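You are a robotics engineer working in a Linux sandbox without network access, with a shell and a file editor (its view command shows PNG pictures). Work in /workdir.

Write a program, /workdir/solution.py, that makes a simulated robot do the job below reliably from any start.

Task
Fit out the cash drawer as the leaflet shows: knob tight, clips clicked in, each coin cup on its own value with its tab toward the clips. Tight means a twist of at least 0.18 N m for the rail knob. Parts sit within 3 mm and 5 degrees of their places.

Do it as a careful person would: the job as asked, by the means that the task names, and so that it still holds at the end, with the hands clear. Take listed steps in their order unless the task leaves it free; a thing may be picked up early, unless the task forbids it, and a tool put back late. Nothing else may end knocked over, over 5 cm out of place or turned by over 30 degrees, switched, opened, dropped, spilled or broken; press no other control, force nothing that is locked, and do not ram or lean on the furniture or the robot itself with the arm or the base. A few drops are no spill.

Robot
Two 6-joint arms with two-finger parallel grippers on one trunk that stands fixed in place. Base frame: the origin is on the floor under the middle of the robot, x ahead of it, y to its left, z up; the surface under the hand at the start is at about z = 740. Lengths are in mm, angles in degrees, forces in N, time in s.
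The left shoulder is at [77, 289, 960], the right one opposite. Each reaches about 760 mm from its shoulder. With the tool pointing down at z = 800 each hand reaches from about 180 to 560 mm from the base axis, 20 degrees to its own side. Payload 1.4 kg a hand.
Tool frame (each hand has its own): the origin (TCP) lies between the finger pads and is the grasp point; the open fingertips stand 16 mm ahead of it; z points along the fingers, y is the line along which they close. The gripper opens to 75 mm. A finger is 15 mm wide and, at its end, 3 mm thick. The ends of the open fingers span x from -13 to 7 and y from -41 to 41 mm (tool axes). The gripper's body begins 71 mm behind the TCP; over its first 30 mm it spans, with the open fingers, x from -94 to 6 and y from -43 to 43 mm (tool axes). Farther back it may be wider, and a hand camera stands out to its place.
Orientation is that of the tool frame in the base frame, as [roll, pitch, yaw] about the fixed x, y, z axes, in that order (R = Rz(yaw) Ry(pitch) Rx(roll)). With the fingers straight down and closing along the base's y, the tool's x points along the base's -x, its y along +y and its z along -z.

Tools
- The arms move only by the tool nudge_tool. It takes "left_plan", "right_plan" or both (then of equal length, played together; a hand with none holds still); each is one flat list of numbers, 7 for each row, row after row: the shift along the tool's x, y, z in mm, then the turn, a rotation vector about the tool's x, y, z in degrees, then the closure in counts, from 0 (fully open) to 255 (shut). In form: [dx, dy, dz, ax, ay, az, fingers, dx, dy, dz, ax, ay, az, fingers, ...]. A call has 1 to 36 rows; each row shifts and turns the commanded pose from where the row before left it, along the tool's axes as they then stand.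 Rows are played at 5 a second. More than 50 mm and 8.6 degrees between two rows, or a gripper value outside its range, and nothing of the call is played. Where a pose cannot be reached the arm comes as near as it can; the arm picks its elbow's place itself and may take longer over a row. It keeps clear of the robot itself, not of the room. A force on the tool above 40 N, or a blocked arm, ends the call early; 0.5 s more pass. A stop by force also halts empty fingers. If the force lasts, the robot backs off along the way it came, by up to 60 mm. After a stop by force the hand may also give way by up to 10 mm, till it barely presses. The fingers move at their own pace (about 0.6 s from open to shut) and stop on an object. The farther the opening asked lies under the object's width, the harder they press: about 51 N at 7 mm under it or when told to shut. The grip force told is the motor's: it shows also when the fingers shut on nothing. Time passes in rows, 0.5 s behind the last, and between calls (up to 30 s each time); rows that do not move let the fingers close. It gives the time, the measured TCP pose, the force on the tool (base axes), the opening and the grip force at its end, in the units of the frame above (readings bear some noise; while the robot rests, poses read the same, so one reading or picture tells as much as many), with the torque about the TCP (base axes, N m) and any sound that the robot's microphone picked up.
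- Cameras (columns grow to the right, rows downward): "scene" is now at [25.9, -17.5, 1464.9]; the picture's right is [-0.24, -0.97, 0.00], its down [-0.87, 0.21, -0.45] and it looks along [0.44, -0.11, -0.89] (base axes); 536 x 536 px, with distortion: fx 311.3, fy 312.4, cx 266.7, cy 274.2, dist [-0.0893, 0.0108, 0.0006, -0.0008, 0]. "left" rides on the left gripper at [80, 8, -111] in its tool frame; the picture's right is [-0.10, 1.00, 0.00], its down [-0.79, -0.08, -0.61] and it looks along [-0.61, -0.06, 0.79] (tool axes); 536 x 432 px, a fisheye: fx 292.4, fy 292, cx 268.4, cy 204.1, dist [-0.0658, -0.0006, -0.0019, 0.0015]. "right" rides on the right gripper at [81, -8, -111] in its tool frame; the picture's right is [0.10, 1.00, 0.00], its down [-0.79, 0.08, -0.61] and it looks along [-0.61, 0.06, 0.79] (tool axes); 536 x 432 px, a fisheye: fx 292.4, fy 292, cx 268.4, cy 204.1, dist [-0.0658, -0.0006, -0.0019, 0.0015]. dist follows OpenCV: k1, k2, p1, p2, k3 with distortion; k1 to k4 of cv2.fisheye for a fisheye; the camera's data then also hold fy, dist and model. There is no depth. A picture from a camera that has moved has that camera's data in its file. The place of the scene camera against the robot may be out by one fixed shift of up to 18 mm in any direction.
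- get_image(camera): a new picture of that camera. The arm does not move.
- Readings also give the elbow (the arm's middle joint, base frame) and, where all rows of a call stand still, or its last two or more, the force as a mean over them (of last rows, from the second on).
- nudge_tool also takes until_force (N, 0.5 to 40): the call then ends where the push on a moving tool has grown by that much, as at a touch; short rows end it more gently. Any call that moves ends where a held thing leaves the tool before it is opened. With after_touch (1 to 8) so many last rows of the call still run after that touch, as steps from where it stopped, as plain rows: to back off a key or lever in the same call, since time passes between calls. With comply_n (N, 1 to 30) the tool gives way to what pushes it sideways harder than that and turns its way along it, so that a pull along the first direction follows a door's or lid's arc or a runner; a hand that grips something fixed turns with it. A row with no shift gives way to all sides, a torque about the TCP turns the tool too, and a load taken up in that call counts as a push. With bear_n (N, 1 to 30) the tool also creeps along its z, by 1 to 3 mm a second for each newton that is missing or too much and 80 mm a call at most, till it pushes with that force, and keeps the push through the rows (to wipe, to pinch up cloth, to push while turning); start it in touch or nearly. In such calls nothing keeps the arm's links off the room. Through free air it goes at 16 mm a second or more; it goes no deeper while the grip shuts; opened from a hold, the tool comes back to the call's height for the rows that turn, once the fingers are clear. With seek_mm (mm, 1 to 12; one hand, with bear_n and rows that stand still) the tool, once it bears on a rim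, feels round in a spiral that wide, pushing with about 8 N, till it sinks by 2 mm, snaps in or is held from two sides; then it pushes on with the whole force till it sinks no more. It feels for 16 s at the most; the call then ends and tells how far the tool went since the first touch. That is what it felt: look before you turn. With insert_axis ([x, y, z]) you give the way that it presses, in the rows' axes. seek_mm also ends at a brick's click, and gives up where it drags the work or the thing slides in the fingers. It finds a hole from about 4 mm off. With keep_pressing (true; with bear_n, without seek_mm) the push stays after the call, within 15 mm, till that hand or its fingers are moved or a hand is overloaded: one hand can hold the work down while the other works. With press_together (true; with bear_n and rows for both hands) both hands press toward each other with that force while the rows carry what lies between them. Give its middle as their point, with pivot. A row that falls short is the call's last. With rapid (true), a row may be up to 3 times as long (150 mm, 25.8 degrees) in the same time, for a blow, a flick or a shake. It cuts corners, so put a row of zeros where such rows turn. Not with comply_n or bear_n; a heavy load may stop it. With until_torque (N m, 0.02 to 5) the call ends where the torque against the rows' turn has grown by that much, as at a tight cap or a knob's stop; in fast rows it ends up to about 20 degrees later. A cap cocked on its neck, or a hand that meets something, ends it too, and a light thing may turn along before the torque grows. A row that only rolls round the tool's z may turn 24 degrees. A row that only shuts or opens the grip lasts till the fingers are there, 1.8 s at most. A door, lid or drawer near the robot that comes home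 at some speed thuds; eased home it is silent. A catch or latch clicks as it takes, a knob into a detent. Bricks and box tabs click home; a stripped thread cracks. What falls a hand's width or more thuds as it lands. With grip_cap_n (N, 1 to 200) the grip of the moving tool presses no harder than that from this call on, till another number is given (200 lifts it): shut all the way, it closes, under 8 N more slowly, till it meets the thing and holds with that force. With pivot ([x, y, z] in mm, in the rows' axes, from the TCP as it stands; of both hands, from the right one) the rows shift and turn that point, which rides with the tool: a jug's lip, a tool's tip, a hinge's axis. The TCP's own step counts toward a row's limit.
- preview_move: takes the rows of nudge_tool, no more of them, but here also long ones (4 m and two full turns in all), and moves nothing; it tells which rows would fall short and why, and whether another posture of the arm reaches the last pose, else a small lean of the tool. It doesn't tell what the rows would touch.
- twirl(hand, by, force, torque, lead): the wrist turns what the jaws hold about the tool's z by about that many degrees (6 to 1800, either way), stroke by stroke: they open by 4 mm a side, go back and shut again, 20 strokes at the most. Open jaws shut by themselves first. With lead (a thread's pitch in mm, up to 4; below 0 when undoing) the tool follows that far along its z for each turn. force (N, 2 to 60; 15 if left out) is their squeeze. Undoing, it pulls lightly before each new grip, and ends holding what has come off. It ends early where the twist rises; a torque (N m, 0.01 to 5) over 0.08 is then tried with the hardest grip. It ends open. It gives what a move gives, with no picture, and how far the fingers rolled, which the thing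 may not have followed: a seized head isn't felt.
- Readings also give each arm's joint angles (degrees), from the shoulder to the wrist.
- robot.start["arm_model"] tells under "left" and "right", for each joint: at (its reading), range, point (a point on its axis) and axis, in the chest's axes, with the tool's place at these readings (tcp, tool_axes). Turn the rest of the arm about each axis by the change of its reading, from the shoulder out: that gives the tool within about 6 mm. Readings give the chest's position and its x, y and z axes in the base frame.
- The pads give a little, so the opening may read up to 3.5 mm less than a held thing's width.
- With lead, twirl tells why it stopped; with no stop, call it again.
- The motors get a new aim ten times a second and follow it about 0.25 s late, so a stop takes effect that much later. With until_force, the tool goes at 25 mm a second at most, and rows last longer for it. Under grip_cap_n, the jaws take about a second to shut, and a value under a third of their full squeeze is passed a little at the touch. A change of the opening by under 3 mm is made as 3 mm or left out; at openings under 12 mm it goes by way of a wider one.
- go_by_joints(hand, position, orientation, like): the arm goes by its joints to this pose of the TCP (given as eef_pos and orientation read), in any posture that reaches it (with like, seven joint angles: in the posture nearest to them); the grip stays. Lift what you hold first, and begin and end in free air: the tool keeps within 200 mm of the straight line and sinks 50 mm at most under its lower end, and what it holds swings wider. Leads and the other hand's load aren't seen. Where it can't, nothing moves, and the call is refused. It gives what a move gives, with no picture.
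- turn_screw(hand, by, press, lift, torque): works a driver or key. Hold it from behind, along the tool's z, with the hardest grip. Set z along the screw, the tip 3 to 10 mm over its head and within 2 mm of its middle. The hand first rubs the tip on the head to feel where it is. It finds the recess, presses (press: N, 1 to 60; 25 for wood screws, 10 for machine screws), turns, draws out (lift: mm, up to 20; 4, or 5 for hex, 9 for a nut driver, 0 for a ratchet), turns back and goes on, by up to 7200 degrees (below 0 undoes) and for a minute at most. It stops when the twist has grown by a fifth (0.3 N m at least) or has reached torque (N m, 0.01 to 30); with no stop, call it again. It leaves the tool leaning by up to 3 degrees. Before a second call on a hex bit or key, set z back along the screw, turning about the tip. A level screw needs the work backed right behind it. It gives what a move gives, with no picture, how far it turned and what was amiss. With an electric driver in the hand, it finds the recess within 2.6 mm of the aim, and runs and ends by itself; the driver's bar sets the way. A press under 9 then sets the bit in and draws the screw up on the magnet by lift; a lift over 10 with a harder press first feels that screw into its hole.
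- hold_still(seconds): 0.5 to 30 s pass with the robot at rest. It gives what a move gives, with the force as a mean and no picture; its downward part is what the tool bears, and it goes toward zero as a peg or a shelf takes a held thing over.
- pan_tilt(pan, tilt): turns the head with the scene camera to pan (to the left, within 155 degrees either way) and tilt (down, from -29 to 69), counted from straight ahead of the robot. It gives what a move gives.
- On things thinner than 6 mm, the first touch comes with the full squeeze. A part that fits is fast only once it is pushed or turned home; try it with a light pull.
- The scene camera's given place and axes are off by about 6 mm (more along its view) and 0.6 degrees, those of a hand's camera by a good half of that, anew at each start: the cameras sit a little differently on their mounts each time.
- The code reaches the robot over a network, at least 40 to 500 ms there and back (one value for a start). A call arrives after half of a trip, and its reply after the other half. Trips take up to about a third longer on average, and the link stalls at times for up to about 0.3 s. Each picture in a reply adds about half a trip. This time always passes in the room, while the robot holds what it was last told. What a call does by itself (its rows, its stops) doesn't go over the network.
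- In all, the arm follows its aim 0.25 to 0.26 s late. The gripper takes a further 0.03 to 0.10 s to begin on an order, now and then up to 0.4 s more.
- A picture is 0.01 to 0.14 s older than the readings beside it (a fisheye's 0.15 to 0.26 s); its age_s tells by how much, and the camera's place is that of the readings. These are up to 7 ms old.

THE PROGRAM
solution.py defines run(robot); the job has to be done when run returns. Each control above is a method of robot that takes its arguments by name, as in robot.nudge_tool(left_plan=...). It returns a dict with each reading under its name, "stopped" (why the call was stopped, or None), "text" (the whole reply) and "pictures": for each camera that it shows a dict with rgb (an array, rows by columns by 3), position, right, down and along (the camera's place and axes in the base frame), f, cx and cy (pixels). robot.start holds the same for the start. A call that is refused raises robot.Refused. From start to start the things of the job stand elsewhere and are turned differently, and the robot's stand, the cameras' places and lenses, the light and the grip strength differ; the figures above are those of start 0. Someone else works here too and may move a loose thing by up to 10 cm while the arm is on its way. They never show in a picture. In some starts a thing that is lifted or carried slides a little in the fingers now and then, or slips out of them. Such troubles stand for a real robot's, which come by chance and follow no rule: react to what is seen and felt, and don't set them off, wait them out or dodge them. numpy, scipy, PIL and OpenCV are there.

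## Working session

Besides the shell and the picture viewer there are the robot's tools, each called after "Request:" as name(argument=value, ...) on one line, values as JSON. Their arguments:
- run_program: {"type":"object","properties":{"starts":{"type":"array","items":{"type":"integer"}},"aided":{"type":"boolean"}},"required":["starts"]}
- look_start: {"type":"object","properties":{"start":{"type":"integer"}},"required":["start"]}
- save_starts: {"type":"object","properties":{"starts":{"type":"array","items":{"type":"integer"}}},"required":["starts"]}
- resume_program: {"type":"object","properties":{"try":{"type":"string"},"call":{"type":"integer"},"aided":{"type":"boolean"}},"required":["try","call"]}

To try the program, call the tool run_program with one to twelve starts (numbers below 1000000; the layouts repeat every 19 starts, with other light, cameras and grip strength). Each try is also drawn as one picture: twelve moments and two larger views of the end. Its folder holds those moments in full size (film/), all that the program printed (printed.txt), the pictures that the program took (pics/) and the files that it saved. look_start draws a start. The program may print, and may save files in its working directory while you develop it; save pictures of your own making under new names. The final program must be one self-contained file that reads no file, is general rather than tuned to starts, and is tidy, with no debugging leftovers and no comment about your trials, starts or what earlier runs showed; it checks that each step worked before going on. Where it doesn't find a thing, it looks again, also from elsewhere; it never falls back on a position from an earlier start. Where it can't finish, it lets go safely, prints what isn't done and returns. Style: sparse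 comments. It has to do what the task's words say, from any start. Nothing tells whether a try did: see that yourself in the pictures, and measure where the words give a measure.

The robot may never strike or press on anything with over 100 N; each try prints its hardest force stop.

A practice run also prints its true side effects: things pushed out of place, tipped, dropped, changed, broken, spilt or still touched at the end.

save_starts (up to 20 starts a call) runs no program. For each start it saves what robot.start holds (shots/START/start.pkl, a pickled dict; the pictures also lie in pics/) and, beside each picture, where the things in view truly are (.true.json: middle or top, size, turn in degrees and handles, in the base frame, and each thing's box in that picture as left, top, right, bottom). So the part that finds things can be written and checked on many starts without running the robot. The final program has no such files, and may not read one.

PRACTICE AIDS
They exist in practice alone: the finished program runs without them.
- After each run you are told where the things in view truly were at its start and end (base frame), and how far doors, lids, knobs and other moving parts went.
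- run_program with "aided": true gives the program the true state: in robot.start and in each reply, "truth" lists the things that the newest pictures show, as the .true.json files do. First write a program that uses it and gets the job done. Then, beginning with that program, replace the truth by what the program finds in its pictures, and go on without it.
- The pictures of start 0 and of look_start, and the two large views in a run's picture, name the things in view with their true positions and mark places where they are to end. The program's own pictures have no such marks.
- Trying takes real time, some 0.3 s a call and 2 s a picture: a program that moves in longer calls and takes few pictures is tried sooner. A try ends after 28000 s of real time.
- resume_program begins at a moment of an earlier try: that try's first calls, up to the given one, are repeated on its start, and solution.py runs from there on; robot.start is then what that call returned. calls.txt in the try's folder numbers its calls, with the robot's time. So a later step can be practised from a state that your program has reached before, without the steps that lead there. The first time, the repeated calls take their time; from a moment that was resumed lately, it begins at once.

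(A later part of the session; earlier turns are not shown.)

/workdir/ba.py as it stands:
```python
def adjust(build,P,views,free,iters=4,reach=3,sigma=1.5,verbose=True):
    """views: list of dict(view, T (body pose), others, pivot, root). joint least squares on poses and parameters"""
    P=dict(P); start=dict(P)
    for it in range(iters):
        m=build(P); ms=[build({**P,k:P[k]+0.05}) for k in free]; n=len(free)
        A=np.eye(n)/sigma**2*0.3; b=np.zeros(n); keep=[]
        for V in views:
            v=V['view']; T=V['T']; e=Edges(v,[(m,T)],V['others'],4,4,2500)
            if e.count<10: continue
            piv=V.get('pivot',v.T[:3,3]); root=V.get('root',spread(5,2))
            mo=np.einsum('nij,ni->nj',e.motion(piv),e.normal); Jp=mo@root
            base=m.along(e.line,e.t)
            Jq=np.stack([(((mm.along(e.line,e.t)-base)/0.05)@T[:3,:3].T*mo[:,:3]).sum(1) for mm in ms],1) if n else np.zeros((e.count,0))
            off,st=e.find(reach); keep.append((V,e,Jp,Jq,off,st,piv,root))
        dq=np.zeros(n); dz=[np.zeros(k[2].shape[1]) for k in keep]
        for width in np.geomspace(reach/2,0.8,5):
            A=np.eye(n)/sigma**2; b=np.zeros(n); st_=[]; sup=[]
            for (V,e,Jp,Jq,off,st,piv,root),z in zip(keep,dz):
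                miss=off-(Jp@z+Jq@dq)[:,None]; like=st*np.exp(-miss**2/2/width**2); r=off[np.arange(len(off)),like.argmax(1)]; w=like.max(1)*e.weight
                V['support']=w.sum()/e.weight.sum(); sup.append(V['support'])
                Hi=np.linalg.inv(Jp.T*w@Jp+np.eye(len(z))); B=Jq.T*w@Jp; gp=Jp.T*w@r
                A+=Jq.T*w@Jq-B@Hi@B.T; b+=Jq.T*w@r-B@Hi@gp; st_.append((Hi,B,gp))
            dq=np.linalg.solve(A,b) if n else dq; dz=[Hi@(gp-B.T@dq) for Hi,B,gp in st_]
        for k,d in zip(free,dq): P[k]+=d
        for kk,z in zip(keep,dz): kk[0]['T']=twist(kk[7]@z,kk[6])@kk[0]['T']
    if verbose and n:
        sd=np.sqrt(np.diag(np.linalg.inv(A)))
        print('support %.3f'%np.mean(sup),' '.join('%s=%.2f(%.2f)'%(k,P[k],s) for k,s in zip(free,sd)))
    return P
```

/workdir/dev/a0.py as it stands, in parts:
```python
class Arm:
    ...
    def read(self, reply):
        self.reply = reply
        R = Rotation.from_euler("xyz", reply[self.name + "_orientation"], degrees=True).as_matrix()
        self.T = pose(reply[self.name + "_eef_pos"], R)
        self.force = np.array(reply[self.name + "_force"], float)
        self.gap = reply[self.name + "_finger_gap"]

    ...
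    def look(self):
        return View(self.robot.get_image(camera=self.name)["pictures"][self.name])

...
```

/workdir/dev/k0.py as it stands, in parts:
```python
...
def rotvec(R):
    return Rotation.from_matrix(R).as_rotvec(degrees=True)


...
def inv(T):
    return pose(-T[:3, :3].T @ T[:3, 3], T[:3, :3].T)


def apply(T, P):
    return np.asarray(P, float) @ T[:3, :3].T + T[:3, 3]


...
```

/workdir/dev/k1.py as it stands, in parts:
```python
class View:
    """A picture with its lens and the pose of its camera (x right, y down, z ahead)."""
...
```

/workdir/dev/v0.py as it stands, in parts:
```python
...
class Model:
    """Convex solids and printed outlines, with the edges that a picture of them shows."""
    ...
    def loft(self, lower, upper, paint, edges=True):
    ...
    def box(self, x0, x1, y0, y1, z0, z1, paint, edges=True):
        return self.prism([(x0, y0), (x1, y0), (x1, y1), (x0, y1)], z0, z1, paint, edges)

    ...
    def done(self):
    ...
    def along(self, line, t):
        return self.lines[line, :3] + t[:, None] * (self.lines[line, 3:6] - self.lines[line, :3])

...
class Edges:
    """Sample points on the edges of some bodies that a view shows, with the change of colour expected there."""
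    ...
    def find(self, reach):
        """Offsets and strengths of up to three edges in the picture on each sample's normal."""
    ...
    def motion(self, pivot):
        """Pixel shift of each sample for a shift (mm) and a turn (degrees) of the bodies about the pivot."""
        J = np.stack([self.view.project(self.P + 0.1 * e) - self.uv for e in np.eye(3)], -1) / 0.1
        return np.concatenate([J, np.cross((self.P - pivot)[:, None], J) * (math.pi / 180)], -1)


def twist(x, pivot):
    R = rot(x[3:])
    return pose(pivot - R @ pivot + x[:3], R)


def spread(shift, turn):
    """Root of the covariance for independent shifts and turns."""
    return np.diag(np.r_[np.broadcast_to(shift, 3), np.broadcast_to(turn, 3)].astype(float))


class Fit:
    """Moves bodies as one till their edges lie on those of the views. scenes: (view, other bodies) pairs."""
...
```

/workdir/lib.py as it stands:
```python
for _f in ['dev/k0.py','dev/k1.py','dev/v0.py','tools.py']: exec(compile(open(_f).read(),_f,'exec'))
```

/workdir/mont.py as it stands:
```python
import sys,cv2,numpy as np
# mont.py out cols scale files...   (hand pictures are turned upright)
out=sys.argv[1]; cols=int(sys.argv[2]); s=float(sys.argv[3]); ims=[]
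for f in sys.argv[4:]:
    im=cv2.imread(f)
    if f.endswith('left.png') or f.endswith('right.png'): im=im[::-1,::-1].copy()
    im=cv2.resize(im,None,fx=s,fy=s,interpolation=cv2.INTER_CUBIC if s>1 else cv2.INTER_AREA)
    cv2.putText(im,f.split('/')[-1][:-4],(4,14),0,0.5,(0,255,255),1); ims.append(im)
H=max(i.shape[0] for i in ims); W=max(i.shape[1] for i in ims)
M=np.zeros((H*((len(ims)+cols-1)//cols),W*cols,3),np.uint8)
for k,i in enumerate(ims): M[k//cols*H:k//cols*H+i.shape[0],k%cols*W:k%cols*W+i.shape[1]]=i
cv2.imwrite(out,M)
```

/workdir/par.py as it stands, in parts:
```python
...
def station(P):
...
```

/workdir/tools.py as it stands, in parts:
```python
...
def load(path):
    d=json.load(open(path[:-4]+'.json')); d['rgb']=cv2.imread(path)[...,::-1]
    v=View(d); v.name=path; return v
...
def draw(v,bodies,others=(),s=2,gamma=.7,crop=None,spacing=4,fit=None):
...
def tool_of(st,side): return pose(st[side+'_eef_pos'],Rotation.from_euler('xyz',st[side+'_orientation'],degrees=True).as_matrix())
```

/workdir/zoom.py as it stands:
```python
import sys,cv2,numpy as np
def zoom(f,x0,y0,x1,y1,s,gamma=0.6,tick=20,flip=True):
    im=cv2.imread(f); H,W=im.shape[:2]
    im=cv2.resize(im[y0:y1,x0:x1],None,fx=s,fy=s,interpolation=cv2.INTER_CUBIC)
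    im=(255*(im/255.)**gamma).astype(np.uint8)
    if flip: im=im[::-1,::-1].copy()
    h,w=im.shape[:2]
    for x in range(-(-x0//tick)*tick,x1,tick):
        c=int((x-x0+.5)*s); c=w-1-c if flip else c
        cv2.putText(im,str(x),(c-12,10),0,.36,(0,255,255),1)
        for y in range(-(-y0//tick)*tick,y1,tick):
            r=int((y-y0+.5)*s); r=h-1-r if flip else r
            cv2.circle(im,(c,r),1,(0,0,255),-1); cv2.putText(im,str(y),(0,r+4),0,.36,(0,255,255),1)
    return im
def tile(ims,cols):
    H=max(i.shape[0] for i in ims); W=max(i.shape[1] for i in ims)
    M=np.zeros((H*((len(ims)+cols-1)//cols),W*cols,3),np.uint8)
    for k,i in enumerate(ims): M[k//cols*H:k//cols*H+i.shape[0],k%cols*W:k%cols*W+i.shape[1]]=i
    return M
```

View /workdir/v/a.png

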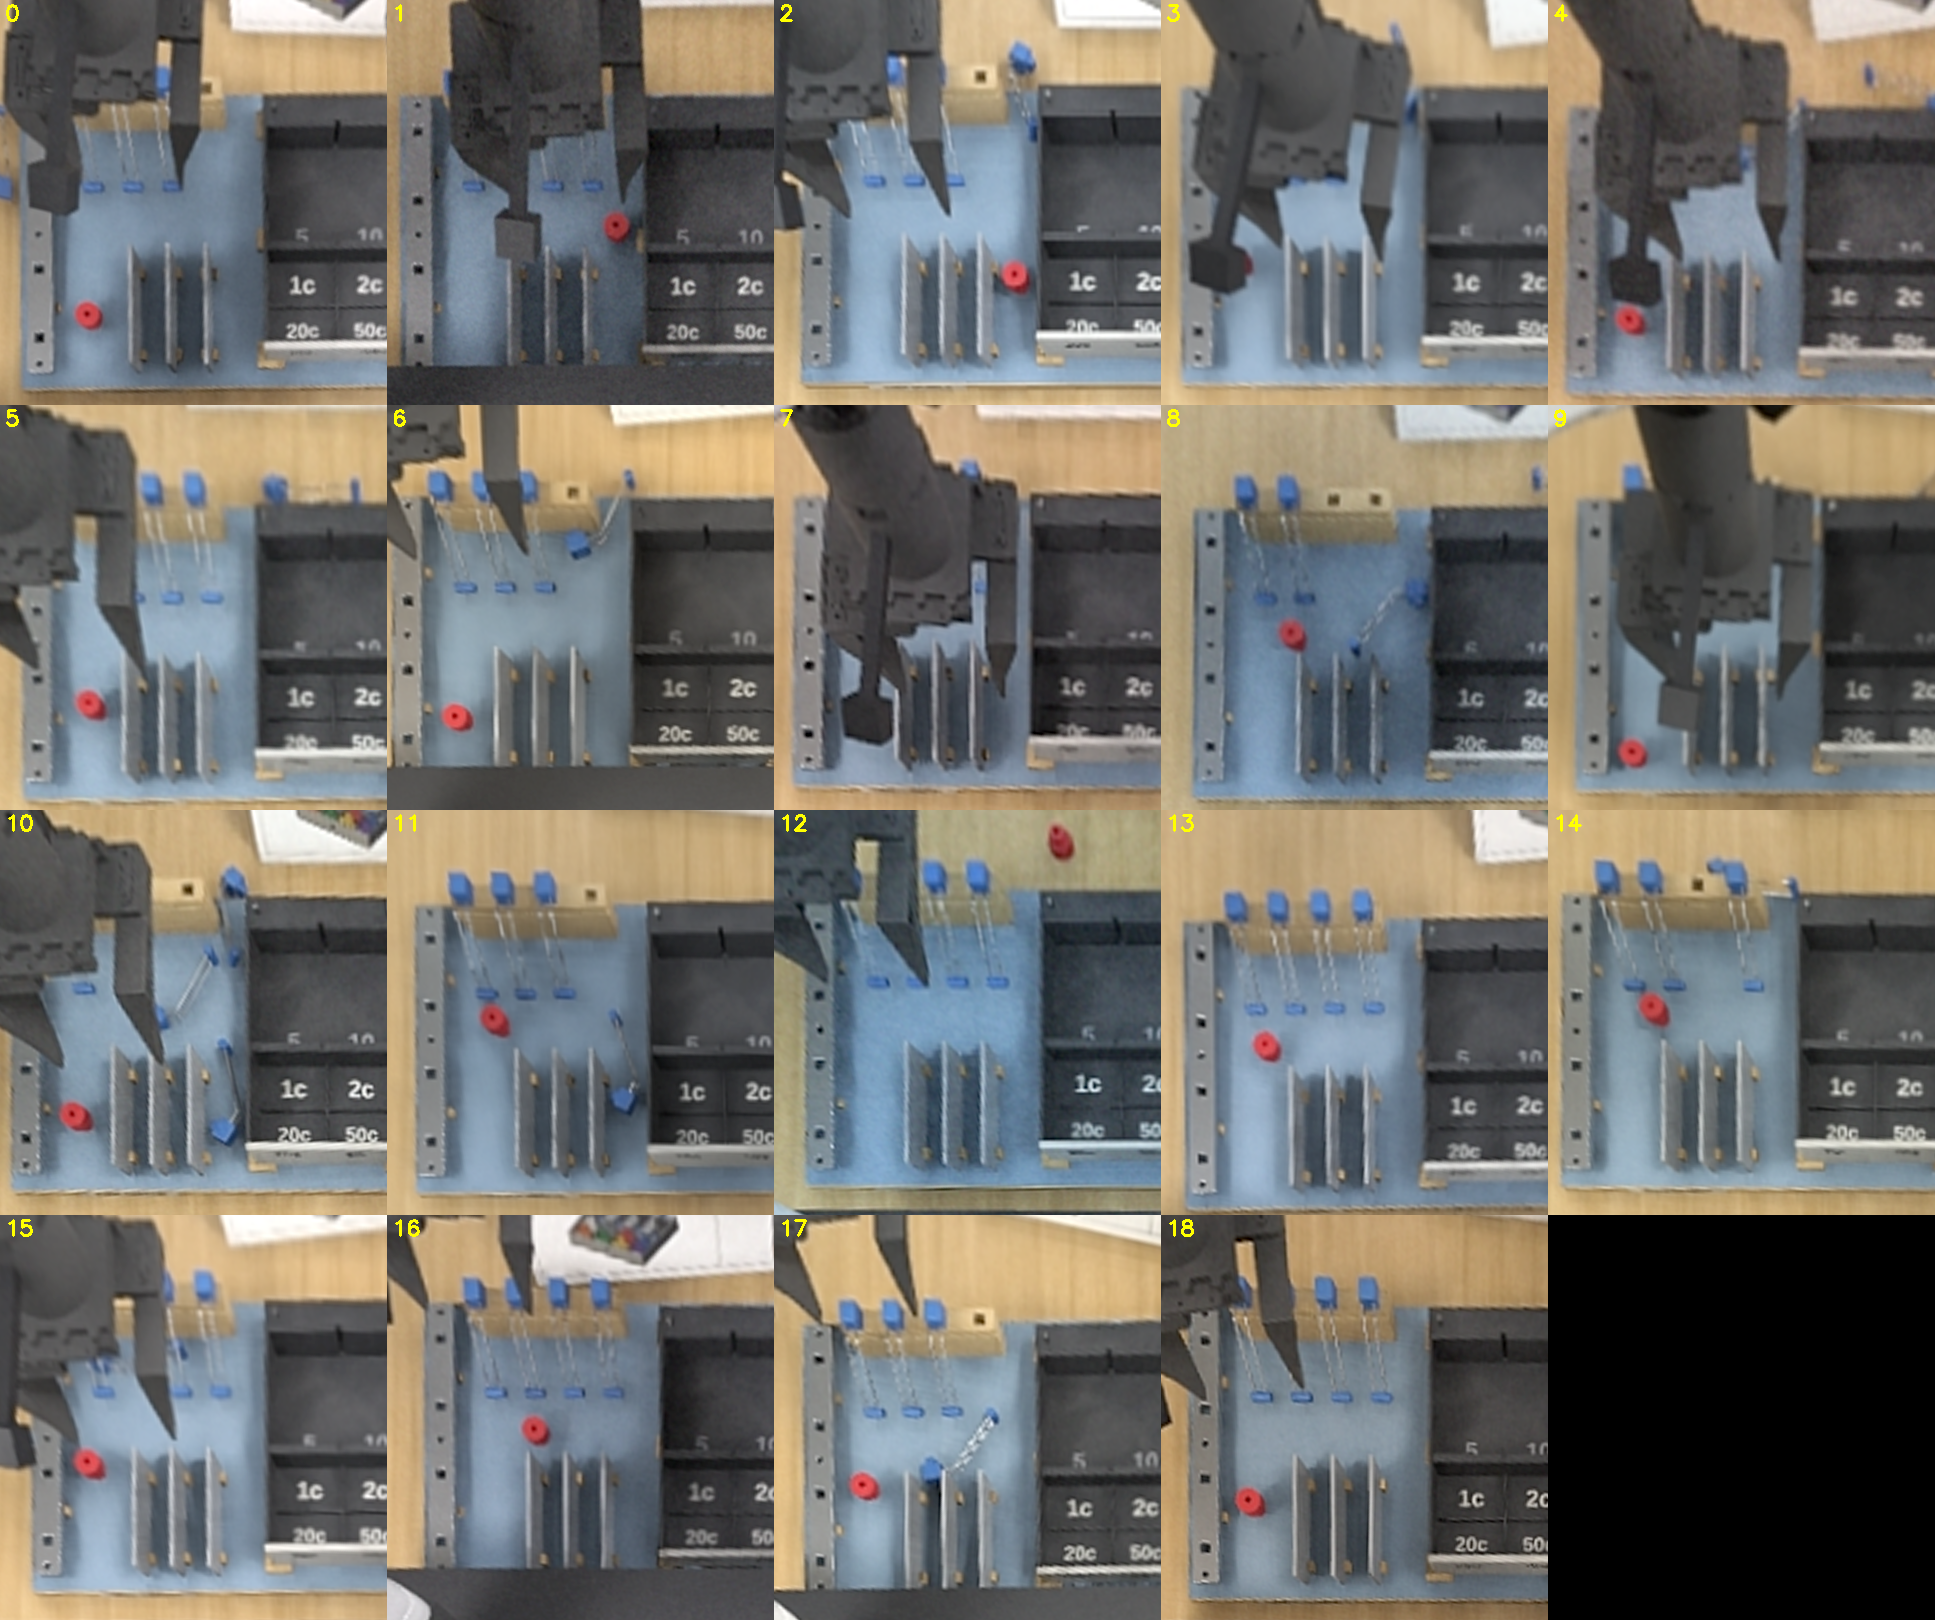

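```bash
cd /workdir
cat > t.py <<'E'
exec(open('lib.py').read())
from zoom import zoom
ims=[]
def Zm(f,cx,cy,r,s):
    x,y=535-cx,431-cy
    x0,y0=max(0,x-r),max(0,y-r)
    ims.append(zoom(f,x0,y0,min(536,x0+2*r),min(432,y0+2*r),s,0.8,1000))
P='runs/006_start10/pics/'
Zm(P+'057_left.png',290,310,90,3)
Zm(P+'052_left.png',255,320,90,3)
Zm(P+'048_left.png',285,320,90,3)
cv2.imwrite('v/a.png',tile(ims,3))
E
python t.py; P=runs/004_start12/pics; python mont.py v/b.png 3 1 $P/027_left.png $P/032_left.png $P/034_left.png $P/037_left.png $P/042_left.png $P/047_left.png
```

```text
(no output)
```

View /workdir/v/a.png

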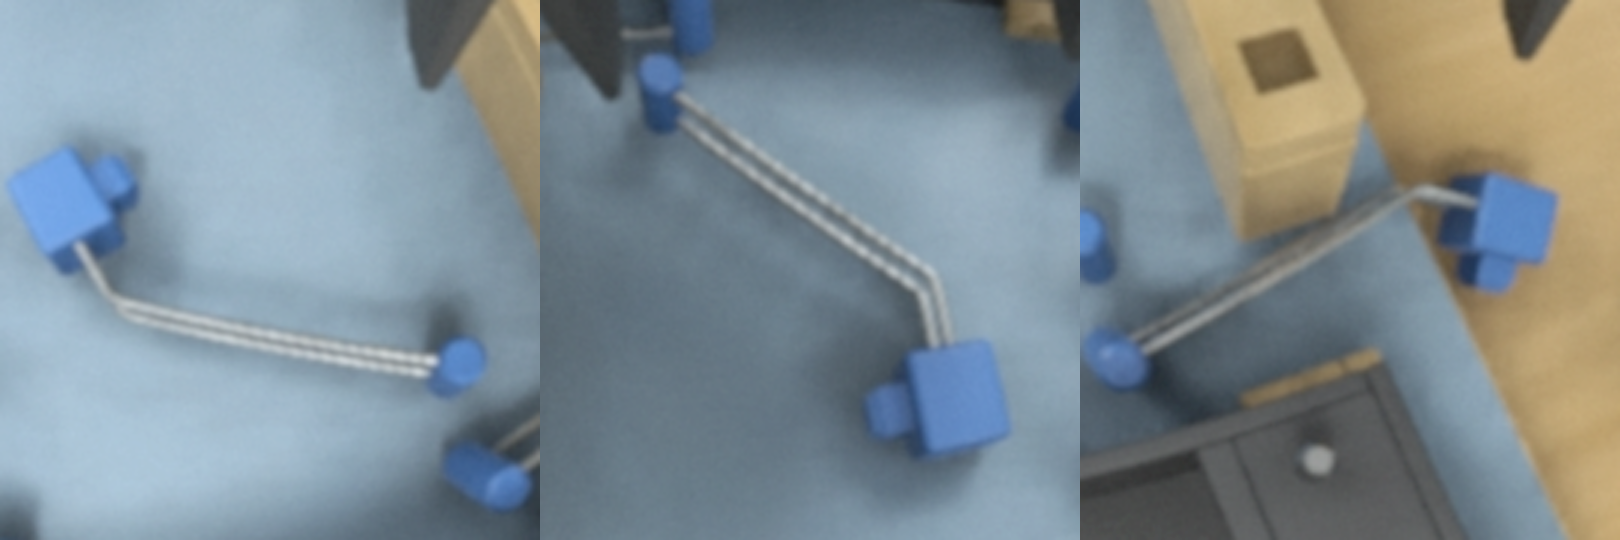

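View /workdir/v/b.png

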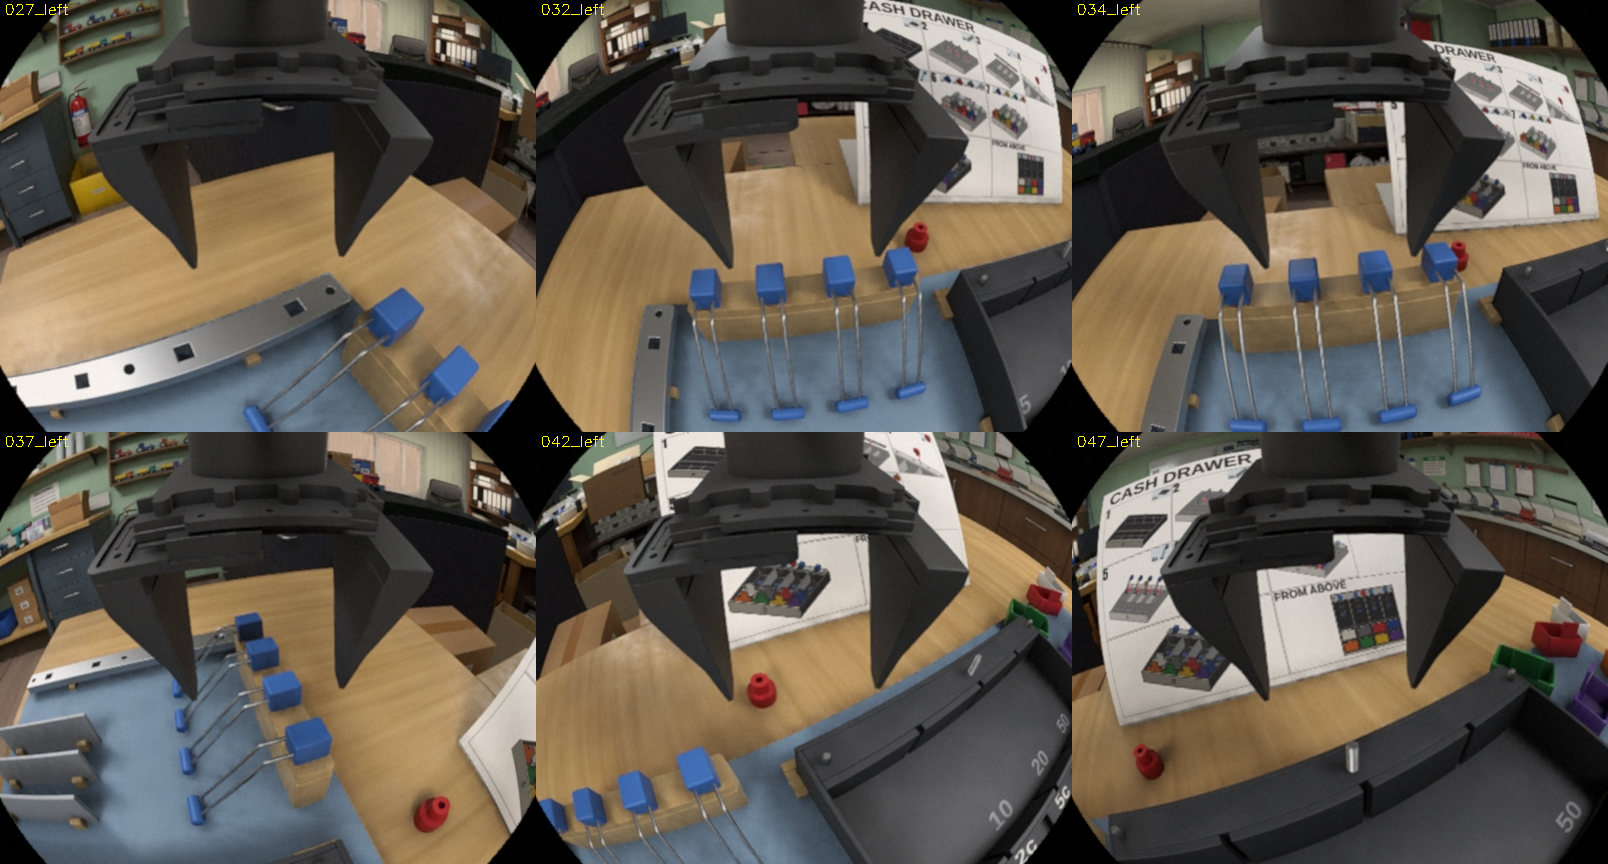

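```bash
cd /workdir && cat > t.py <<'E'
exec(open('lib.py').read()); exec(open('par.py').read())
P=pickle.load(open('P4.pkl','rb')); S=station(P)
V=pickle.load(open('views4.pkl','rb'))
print(type(V), len(V)); print(V[0] if isinstance(V,list) else list(V.items())[0])
print(open('runs/006_start10/calls.txt').read()[:1500])
print(open('runs/006_start10/pics/026_right.json').read())
print(open('runs/004_start12/printed.txt').read()[:1500])
E
python t.py; ls runs/006_start6/pics runs/004_start12/pics | grep png | tr '\n' ' '
```

```text
<class 'list'> 41
{'name': 'runs/004_start12/pics/002_left.png', 'T': array([[  1.  ,  -0.03,   0.01, 383.35],
       [  0.03,   1.  ,   0.  ,  61.91],
       [ -0.01,  -0.  ,   1.  , 750.42],
       [  0.  ,   0.  ,   0.  ,   1.  ]]), 'side': 'left', 'tool': array([[ -1.  ,  -0.  ,   0.  , 335.45],
       [ -0.  ,   1.  ,   0.  , 316.31],
       [ -0.  ,   0.  ,  -1.  , 855.69],
       [  0.  ,   0.  ,   0.  ,   1.  ]])}
1 2.1 s nudge_tool
2 3.8 s nudge_tool
3 5.2 s pan_tilt
4 5.4 s get_image
5 6.9 s nudge_tool
6 7.8 s nudge_tool
7 8.1 s get_image
8 9.4 s nudge_tool
9 9.6 s get_image
10 11.0 s nudge_tool
11 11.2 s get_image
12 12.9 s nudge_tool
13 14.3 s nudge_tool
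14 15.3 s nudge_tool
15 15.6 s get_image
16 16.8 s nudge_tool
17 17.1 s get_image
18 18.4 s nudge_tool
19 18.7 s get_image
20 20.4 s nudge_tool
21 23.0 s nudge_tool
22 23.2 s get_image
23 26.2 s nudge_tool
24 26.5 s get_image
25 29.4 s nudge_tool
26 29.6 s get_image
27 30.7 s nudge_tool
28 33.5 s nudge_tool
29 33.7 s get_image
30 36.8 s nudge_tool
31 37.0 s get_image
32 39.9 s nudge_tool
33 40.2 s get_image
34 41.3 s nudge_tool
35 46.7 s nudge_tool
36 47.0 s get_image
37 49.9 s nudge_tool
38 50.2 s get_image
39 53.2 s nudge_tool
40 53.5 s get_image
41 54.6 s nudge_tool
42 59.1 s nudge_tool
43 59.6 s get_image
44 62.5 s nudge_tool
45 62.7 s get_image
46 65.6 s nudge_tool
47 65.9 s get_image
48 67.0 s nudge_tool

{"position": [454.5, -326.5, 949.4], "right": [0.9968, 0.0803, 0.0027], "down": [0.062, -0.7905, 0.6093], "along": [0.0511, -0.6073, -0.7929], "f": 292.4, "cx": 268.4, "cy": 204.1, "fy": 292.0, "dist": [-0.0658, -0.0006, -0.0019, 0.0015], "model": "fisheye", "age_s": 0.21}
(-40, 265, 100, 0, 0) left [336.5 315.6 855.8] err [1.5 0.6 1.8] [ 0.3 -0.3  0. ] F [0.6 0.  2.5] gap 75.0 None t 1.4
(-60, 265, 65, 0, 15) left [316.  315.8 818.8] err [ 1.   0.8 -0.2] [0.2 0.2 0.2] F [ 3.4 -0.4 -0.6] gap 75.0 None t 3.4
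(-100, 265, 70, 0, 25) left [274.4 315.  823.4] err [-0.6 -0.  -0.6] [0.4 0.4 0.2] F [3.9 0.1 0.4] gap 75.0 None t 5.4
(-85, 250, 75, -70, 10) left [290.7 301.  828.8] err [ 0.7  1.  -0.2] [ 0.3 -0.1  0.4] F [-0.4  0.1  0.2] gap 75.0 None t 9.0
(-85, 290, 75, 60, 5) left [290.3 339.5 828.9] err [ 0.3 -0.5 -0.1] [-0.2 -0.2 -0.5] F [-2.6 -1.7  0.3] gap 75.0 None t 13.9
(0, 300, 110, 0, 0) left [375.4 350.8 863.7] err [ 0.4  0.8 -0.3] [ 0.2 -0.2  0.3] F [-6.  -1.   0.6] gap 75.0 None t 17.2
(-70, 410, 65, 0, 0) left [304.1 460.  818.8] err [-0.9 -0.  -0.2] [0.2 0.2 0.3] F [ 5.5  2.4 -2.5] gap 75.0 None t 19.5
(30, 410, 65, 0, 5) left [405.6 461.9 819.8] err [0.6 1.9 0.8] [ 0.2  0.1 -0.2] F [1.  1.5 0.2] gap 75.0 None t 22.0
(130, 410, 80, 0, 5) left [506.2 460.4 834.6] err [1.2 0.4 0.6] [-0.  -0.2 -0.3] F [-9.5 -2.6  0.6] gap 75.0 None t 24.3
(0, 410, 75, 70, 0) left [374.7 458.1 828. ] err [-0.3 -1.9 -1. ] [-0.4  0.3 -0.3] F [ 4.3  2.6 -0.4] gap 75.0 None t 27.8
(100, 420, 80, 70, 15) left [474.  468.6 833.8] err [-1.  -1.4 -0.2] [-0.2 -0.1 -0.2] F [-7.1 -2.3  0.4] gap 75.0 None t 30.0
(-90, 420, 80, 80, 10) left [284.7 471.  832.8] err [-0.3  1.  -1.2] [0.3 0.4 0.1] F [ 3.3  2.7 -2.3] gap 75.0 None t 32.6
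(120, 290, 110, 0, 10) left [496.4 33
000_left.png 000_right.png 000_scene.png 002_left.png 004_left.png 007_left.png 009_left.png 012_left.png 014_left.png 017_left.png 019_left.png 021_left.png 024_left.png 027_left.png 029_left.png 032_left.png 034_left.png 037_left.png 040_left.png 042_left.png 044_left.png 047_left.png 049_left.png 052_left.png 055_left.png 057_left.png 060_left.png 062_left.png 065_left.png 067_left.png 069_left.png 102_left.png 104_left.png 107_left.png 109_left.png 111_left.png 114_right.png 116_right.png 118_right.png 121_right.png 123_right.png 126_right.png 128_right.png 130_right.png 133_right.png 135_right.png 138_right.png 140_right.png 142_right.png 145_scene.png 000_left.png 000_right.png 000_scene.png 005_scene.png 008_left.png 010_left.png 012_left.png 017_right.png 019_right.png 021_right.png 025_right.png 028_right.png 030_right.png 034_right.png 036_right.png 039_right.png 042_left.png 045_left.png 047_left.png 
```

```bash
cd /workdir && cat > t.py <<'E'
exec(open('lib.py').read()); exec(open('par.py').read())
from zoom import zoom
ims=[zoom('runs/006_start10/pics/017_right.png',40,130,460,432,2,0.55,40),zoom('runs/006_start10/pics/022_right.png',40,130,460,432,2,0.55,40),
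zoom('runs/006_start6/pics/008_left.png',80,130,500,432,2,0.55,40),zoom('runs/006_start6/pics/012_left.png',80,130,500,432,2,0.55,40)]
cv2.imwrite('v/a.png',tile(ims,2))
E
python t.py
```

```text
(no output)
```

View /workdir/v/a.png

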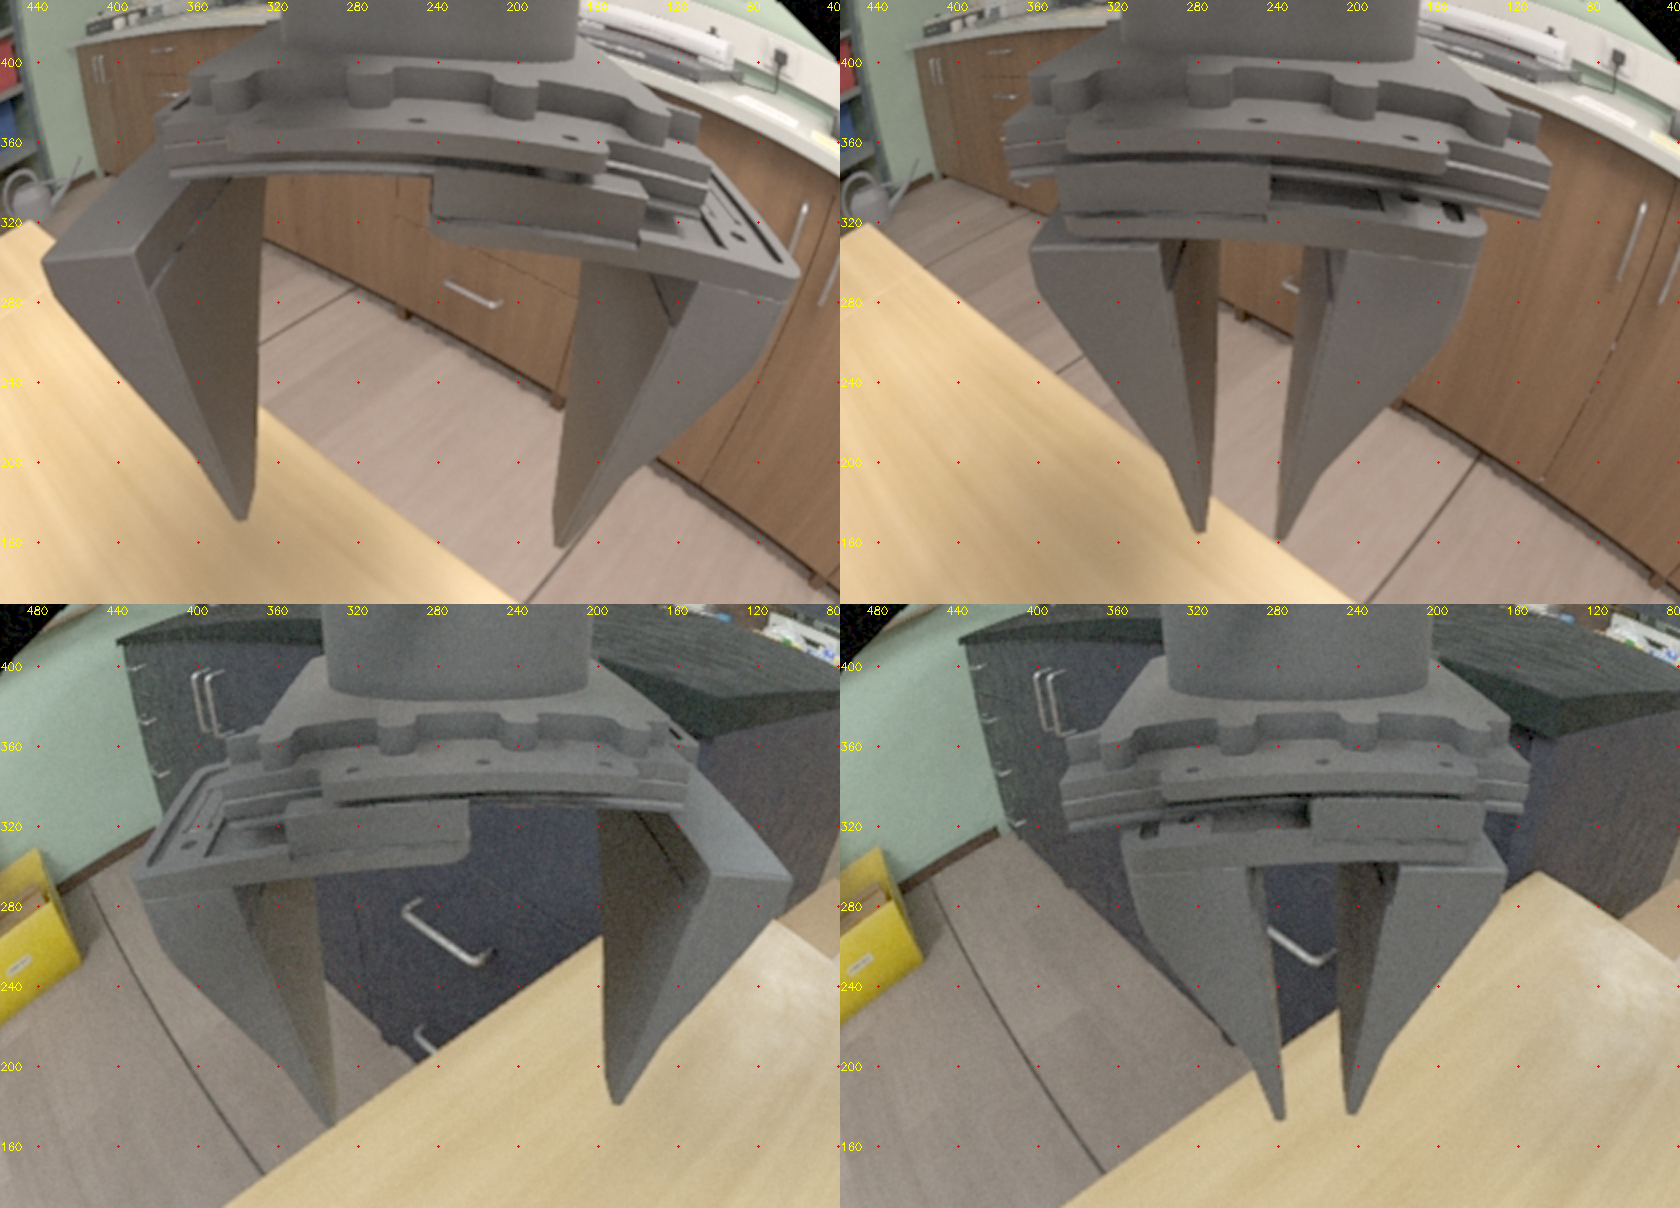

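```bash
cd /workdir && cat > ba2.py <<'E'
def adjust2(P,free,groups,iters=4,reach=3,sigma=2.0,verbose=True,margin=3):
    """groups: dict(T, pivot(local point or None), root, obs=[(view, build(P)->model, others)]) one pose per group"""
    P=dict(P); n=len(free)
    for it in range(iters):
        keep=[]; cache={}
        for G in groups:
            Jp,Jq,OFF,ST,W=[],[],[],[],[]; T=G['T']; piv=apply(T,G.get('pivot',(0,0,0)))
            for v,build,others in G['obs']:
                if build not in cache: cache[build]=(build(P),[build({**P,k:P[k]+0.05}) for k in free])
                m,ms=cache[build]
                e=Edges(v,[(m,T)],others,2.5,margin,2500)
                if e.count<5: continue
                mo=np.einsum('nij,ni->nj',e.motion(piv),e.normal); Jp.append(mo@G['root']); base=m.along(e.line,e.t)
                Jq.append(np.stack([(((mm.along(e.line,e.t)-base)/0.05)@T[:3,:3].T*mo[:,:3]).sum(1) for mm in ms],1) if n else np.zeros((e.count,0)))
                o,s=e.find(reach); OFF.append(o); ST.append(s); W.append(e.weight)
            if Jp: keep.append((G,piv,*map(np.concatenate,(Jp,Jq,OFF,ST,W))))
        dq=np.zeros(n); dz=[np.zeros(k[2].shape[1]) for k in keep]
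        for width in np.geomspace(reach/2,0.8,5):
            A=np.eye(n)/sigma**2; b=np.zeros(n); st_=[]; sup=[]
            for (G,piv,Jp,Jq,off,st,wt),z in zip(keep,dz):
                miss=off-(Jp@z+Jq@dq)[:,None]; like=st*np.exp(-miss**2/2/width**2); r=off[np.arange(len(off)),like.argmax(1)]; w=like.max(1)*wt
                G['support']=w.sum()/wt.sum(); sup.append(G['support'])
                Hi=np.linalg.inv(Jp.T*w@Jp+np.eye(len(z))); B=Jq.T*w@Jp; gp=Jp.T*w@r-(G.get('z',0) if G.get('anchor') else 0)
                A+=Jq.T*w@Jq-B@Hi@B.T; b+=Jq.T*w@r-B@Hi@gp; st_.append((Hi,B,gp))
            dq=np.linalg.solve(A,b) if n else dq; dz=[Hi@(gp-B.T@dq) for Hi,B,gp in st_]
        for k,d in zip(free,dq): P[k]=float(P[k]+d)
        for kk,z in zip(keep,dz):
            G=kk[0]; G['T']=twist(G['root']@z,kk[1])@G['T']; G['z']=G.get('z',0)+z
    if verbose:
        sd=np.sqrt(np.diag(np.linalg.inv(A))) if n else []
        print('support',np.round(sup,2),' '.join('%s=%.2f(%.2f)'%(k,P[k],s) for k,s in zip(free,sd)))
    return P
def stated_mount(name):
    st=pickle.load(open(f'shots/{name[0]}/start.pkl','rb'))
    return inv(tool_of(st,name[1]))@View(st['pictures'][name[1]]).T
E
cat > t.py <<'E'
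exec(open('lib.py').read()); exec(open('par.py').read()); exec(open('ba2.py').read())
for k in (0,6,10,12,3):
    for s in ('left','right'):
        M=stated_mount((k,s)); print(k,s,M[:3,3],rotvec(M[:3,:3]))
PH=dict(z0=16,a0=-8,b0=7,t0=2.5, z1=-10,a1=-33,b1=6,t1=7, z2=-50,a2=-66,b2=6,t2=23, z3=-62,a3=-76,b3=6,t3=24, g=0.0, z05=8,a05=-17)
def fingers(gap):
    def build(P):
        m=Model()
        for s in (1,-1):
            def sec(z,x0,x1,t): return [(x0,s*(gap/2+P['g']),z),(x1,s*(gap/2+P['g']),z),(x1,s*(gap/2+t),z),(x0,s*(gap/2+t),z)]
            S=[sec(P['z%d'%i],P['a%d'%i],P['b%d'%i],P['t%d'%i]) for i in range(4)]
            for a,b in zip(S,S[1:]): m.loft(a,b,'hand')
        return m.done()
    return build
sets={(10,'left'):('runs/006_start10/pics/%03d_left.png',[(8,75),(10,45.9),(13,16)]),(10,'right'):('runs/006_start10/pics/%03d_right.png',[(17,75),(20,45.9),(22,16)]),
(6,'left'):('runs/006_start6/pics/%03d_left.png',[(8,75),(10,45.9),(12,16)]),(6,'right'):('runs/006_start6/pics/%03d_right.png',[(17,75),(19,45.9),(21,16)]),
(12,'left'):('runs/004_start12/pics/%03d_left.png',[(102,57.4),(104,39.7),(107,22.1),(109,10.3),(57,75),(14,75)]),(12,'right'):('runs/004_start12/pics/%03d_right.png',[(116,75),(123,75),(128,75)])}
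B={}; groups=[]
body=Model().box(-94,9,-60,60,-170,-61,'hand').done()
for key,(f,L) in sets.items():
    M=stated_mount(key); obs=[]
    for i,gap in L:
        v=load(f%i); v.T=M; B.setdefault(gap,fingers(gap)); obs.append((v,B[gap],[(body,np.eye(4))]))
    fit=Fit([(obs[0][0],obs[0][2])],[(obs[0][1](PH),np.eye(4))],M[:3,3],spread(4,.6))
    print(key,fit.support,fit.root@fit.z)
    groups.append(dict(T=fit.T,pivot=M[:3,3],root=spread(4,.4),obs=obs,anchor=True,z=np.linalg.solve(spread(4,.4),fit.root@fit.z)))
free='a0 b0 t0 z1 a1 b1 t1 z2 a2 b2 t2 a3 b3 t3 g'.split()
for r in (6,4,3): PH=adjust2(PH,free,groups,3,r)
for G in groups: print(G['root']@G['z'])
pickle.dump((PH,[G['T'] for G in groups]),open('PH.pkl','wb'))
ims=[]
for gi,oi in ((1,0),(1,2),(2,0),(4,2)):
    G=groups[gi]; v,b,o=G['obs'][oi]; ims.append(draw(v,[(b(PH),G['T'])],o,2,.6,(40 if gi==1 else 80,140,460 if gi==1 else 500,330)))
cv2.imwrite('v/a.png',tile(ims,2))
E
python t.py; grep -n "gap" runs/004_start12/printed.txt | grep -v "gap 75" | cut -c1-200 | tail -8
```

```text
0 left [  80.65    7.11 -110.95] [-28.37 -31.43  91.78]
0 right [  80.14   -7.51 -110.46] [-30.56 -27.83  81.17]
6 left [  80.54    6.8  -111.31] [-28.45 -31.29  91.72]
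6 right [  79.54   -7.71 -110.72] [-30.49 -27.72  81.06]
10 left [  81.76    7.58 -111.57] [-28.49 -31.37  91.71]
10 right [  79.85   -8.58 -110.55] [-30.62 -27.78  81.06]
12 left [  81.14    8.31 -110.93] [-28.42 -31.32  91.84]
12 right [  80.54   -8.94 -110.63] [-30.55 -27.63  81.15]
3 left [  80.14    8.44 -111.1 ] [-28.43 -31.36  91.74]
3 right [  81.27   -7.91 -110.55] [-30.61 -27.72  81.09]
(10, 'left') 0.45009186396096557 [ 3.43 -0.33 -6.87  0.08 -0.84 -0.16]
(10, 'right') 0.3761370899658702 [ 7.41 -5.97 -8.83  0.03 -0.6   0.11]
(6, 'left') 0.48120826794010646 [-3.88 -4.18  2.11  0.2  -0.63  0.18]
(6, 'right') 0.36041256079603357 [  9.72  -1.61 -10.48  -0.01  -0.95   0.59]
(12, 'left') 0.44168463333680696 [ 0.37  0.37  2.36  0.08 -0.52  0.4 ]
(12, 'right') 0.35049255234738813 [ 1.74 -0.38 -0.41 -0.39 -0.29 -0.13]
support [0.49 0.41 0.45 0.42 0.39 0.45] a0=-8.88(0.76) b0=3.59(0.73) t0=3.36(0.09) z1=-13.34(0.39) a1=-29.56(0.78) b1=5.35(0.71) t1=7.53(0.11) z2=-58.71(0.19) a2=-54.02(1.15) b2=9.27(0.71) t2=22.28(0.08) a3=-76.00(2.00) b3=1.89(0.89) t3=26.71(0.40) g=0.76(0.03)
support [0.49 0.42 0.46 0.43 0.4  0.46] a0=-8.29(0.76) b0=3.99(0.72) t0=3.40(0.09) z1=-13.38(0.38) a1=-29.20(0.77) b1=5.81(0.71) t1=7.52(0.10) z2=-59.09(0.18) a2=-53.37(1.13) b2=9.87(0.71) t2=22.29(0.08) a3=-76.00(2.00) b3=5.07(0.79) t3=25.40(0.27) g=0.78(0.03)
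support [0.5  0.42 0.46 0.44 0.4  0.47] a0=-7.80(0.76) b0=4.51(0.72) t0=3.37(0.09) z1=-13.37(0.37) a1=-28.65(0.77) b1=6.34(0.71) t1=7.49(0.10) z2=-58.76(0.16) a2=-52.77(1.13) b2=10.11(0.70) t2=22.38(0.08) a3=-76.00(2.00) b3=6.63(0.74) t3=24.76(0.18) g=0.75(0.03)
[ 1.27 -0.88 -2.54  0.07 -0.31 -0.42]
[ 4.93 -4.9  -3.98  0.08  0.07  0.6 ]
[-5.94 -4.39  7.13  0.25 -0.32  0.06]
[ 6.22  0.26 -6.42  0.35  0.29  1.26]
[-1.56 -0.72  4.87 -0.09  0.23 -0.11]
[-0.03  0.03  2.1  -0.01  0.14 -0.  ]
53:60 left [298.1 349.7 948.2] err [-0.9  0.7 -0.8] [ 0.2  0.1 -0.3] F [2.9 1.6 1.1] gap 57.0 None t 119.4
54:120 left [298.5 349.2 948.2] err [-0.5  0.2 -0.8] [ 0.3  0.2 -0. ] F [-3.2  0.  -0.2] gap 40.0 None t 121.4
55:180 left [298.5 349.3 948.3] err [-0.5  0.3 -0.7] [ 0.3  0.2 -0. ] F [-1.  -0.7 -0.4] gap 22.1 None t 123.5
56:220 left [298.4 348.8 948.2] err [-0.6 -0.2 -0.8] [ 0.3  0.1 -0.1] F [1.1 0.6 0.7] gap 9.9 None t 125.6
57:255 left [298.4 349.  948.2] err [-0.6  0.  -0.8] [ 0.3  0.1 -0.1] F [ 0.7 -0.5  0.8] gap 0.0 None t 127.7
```

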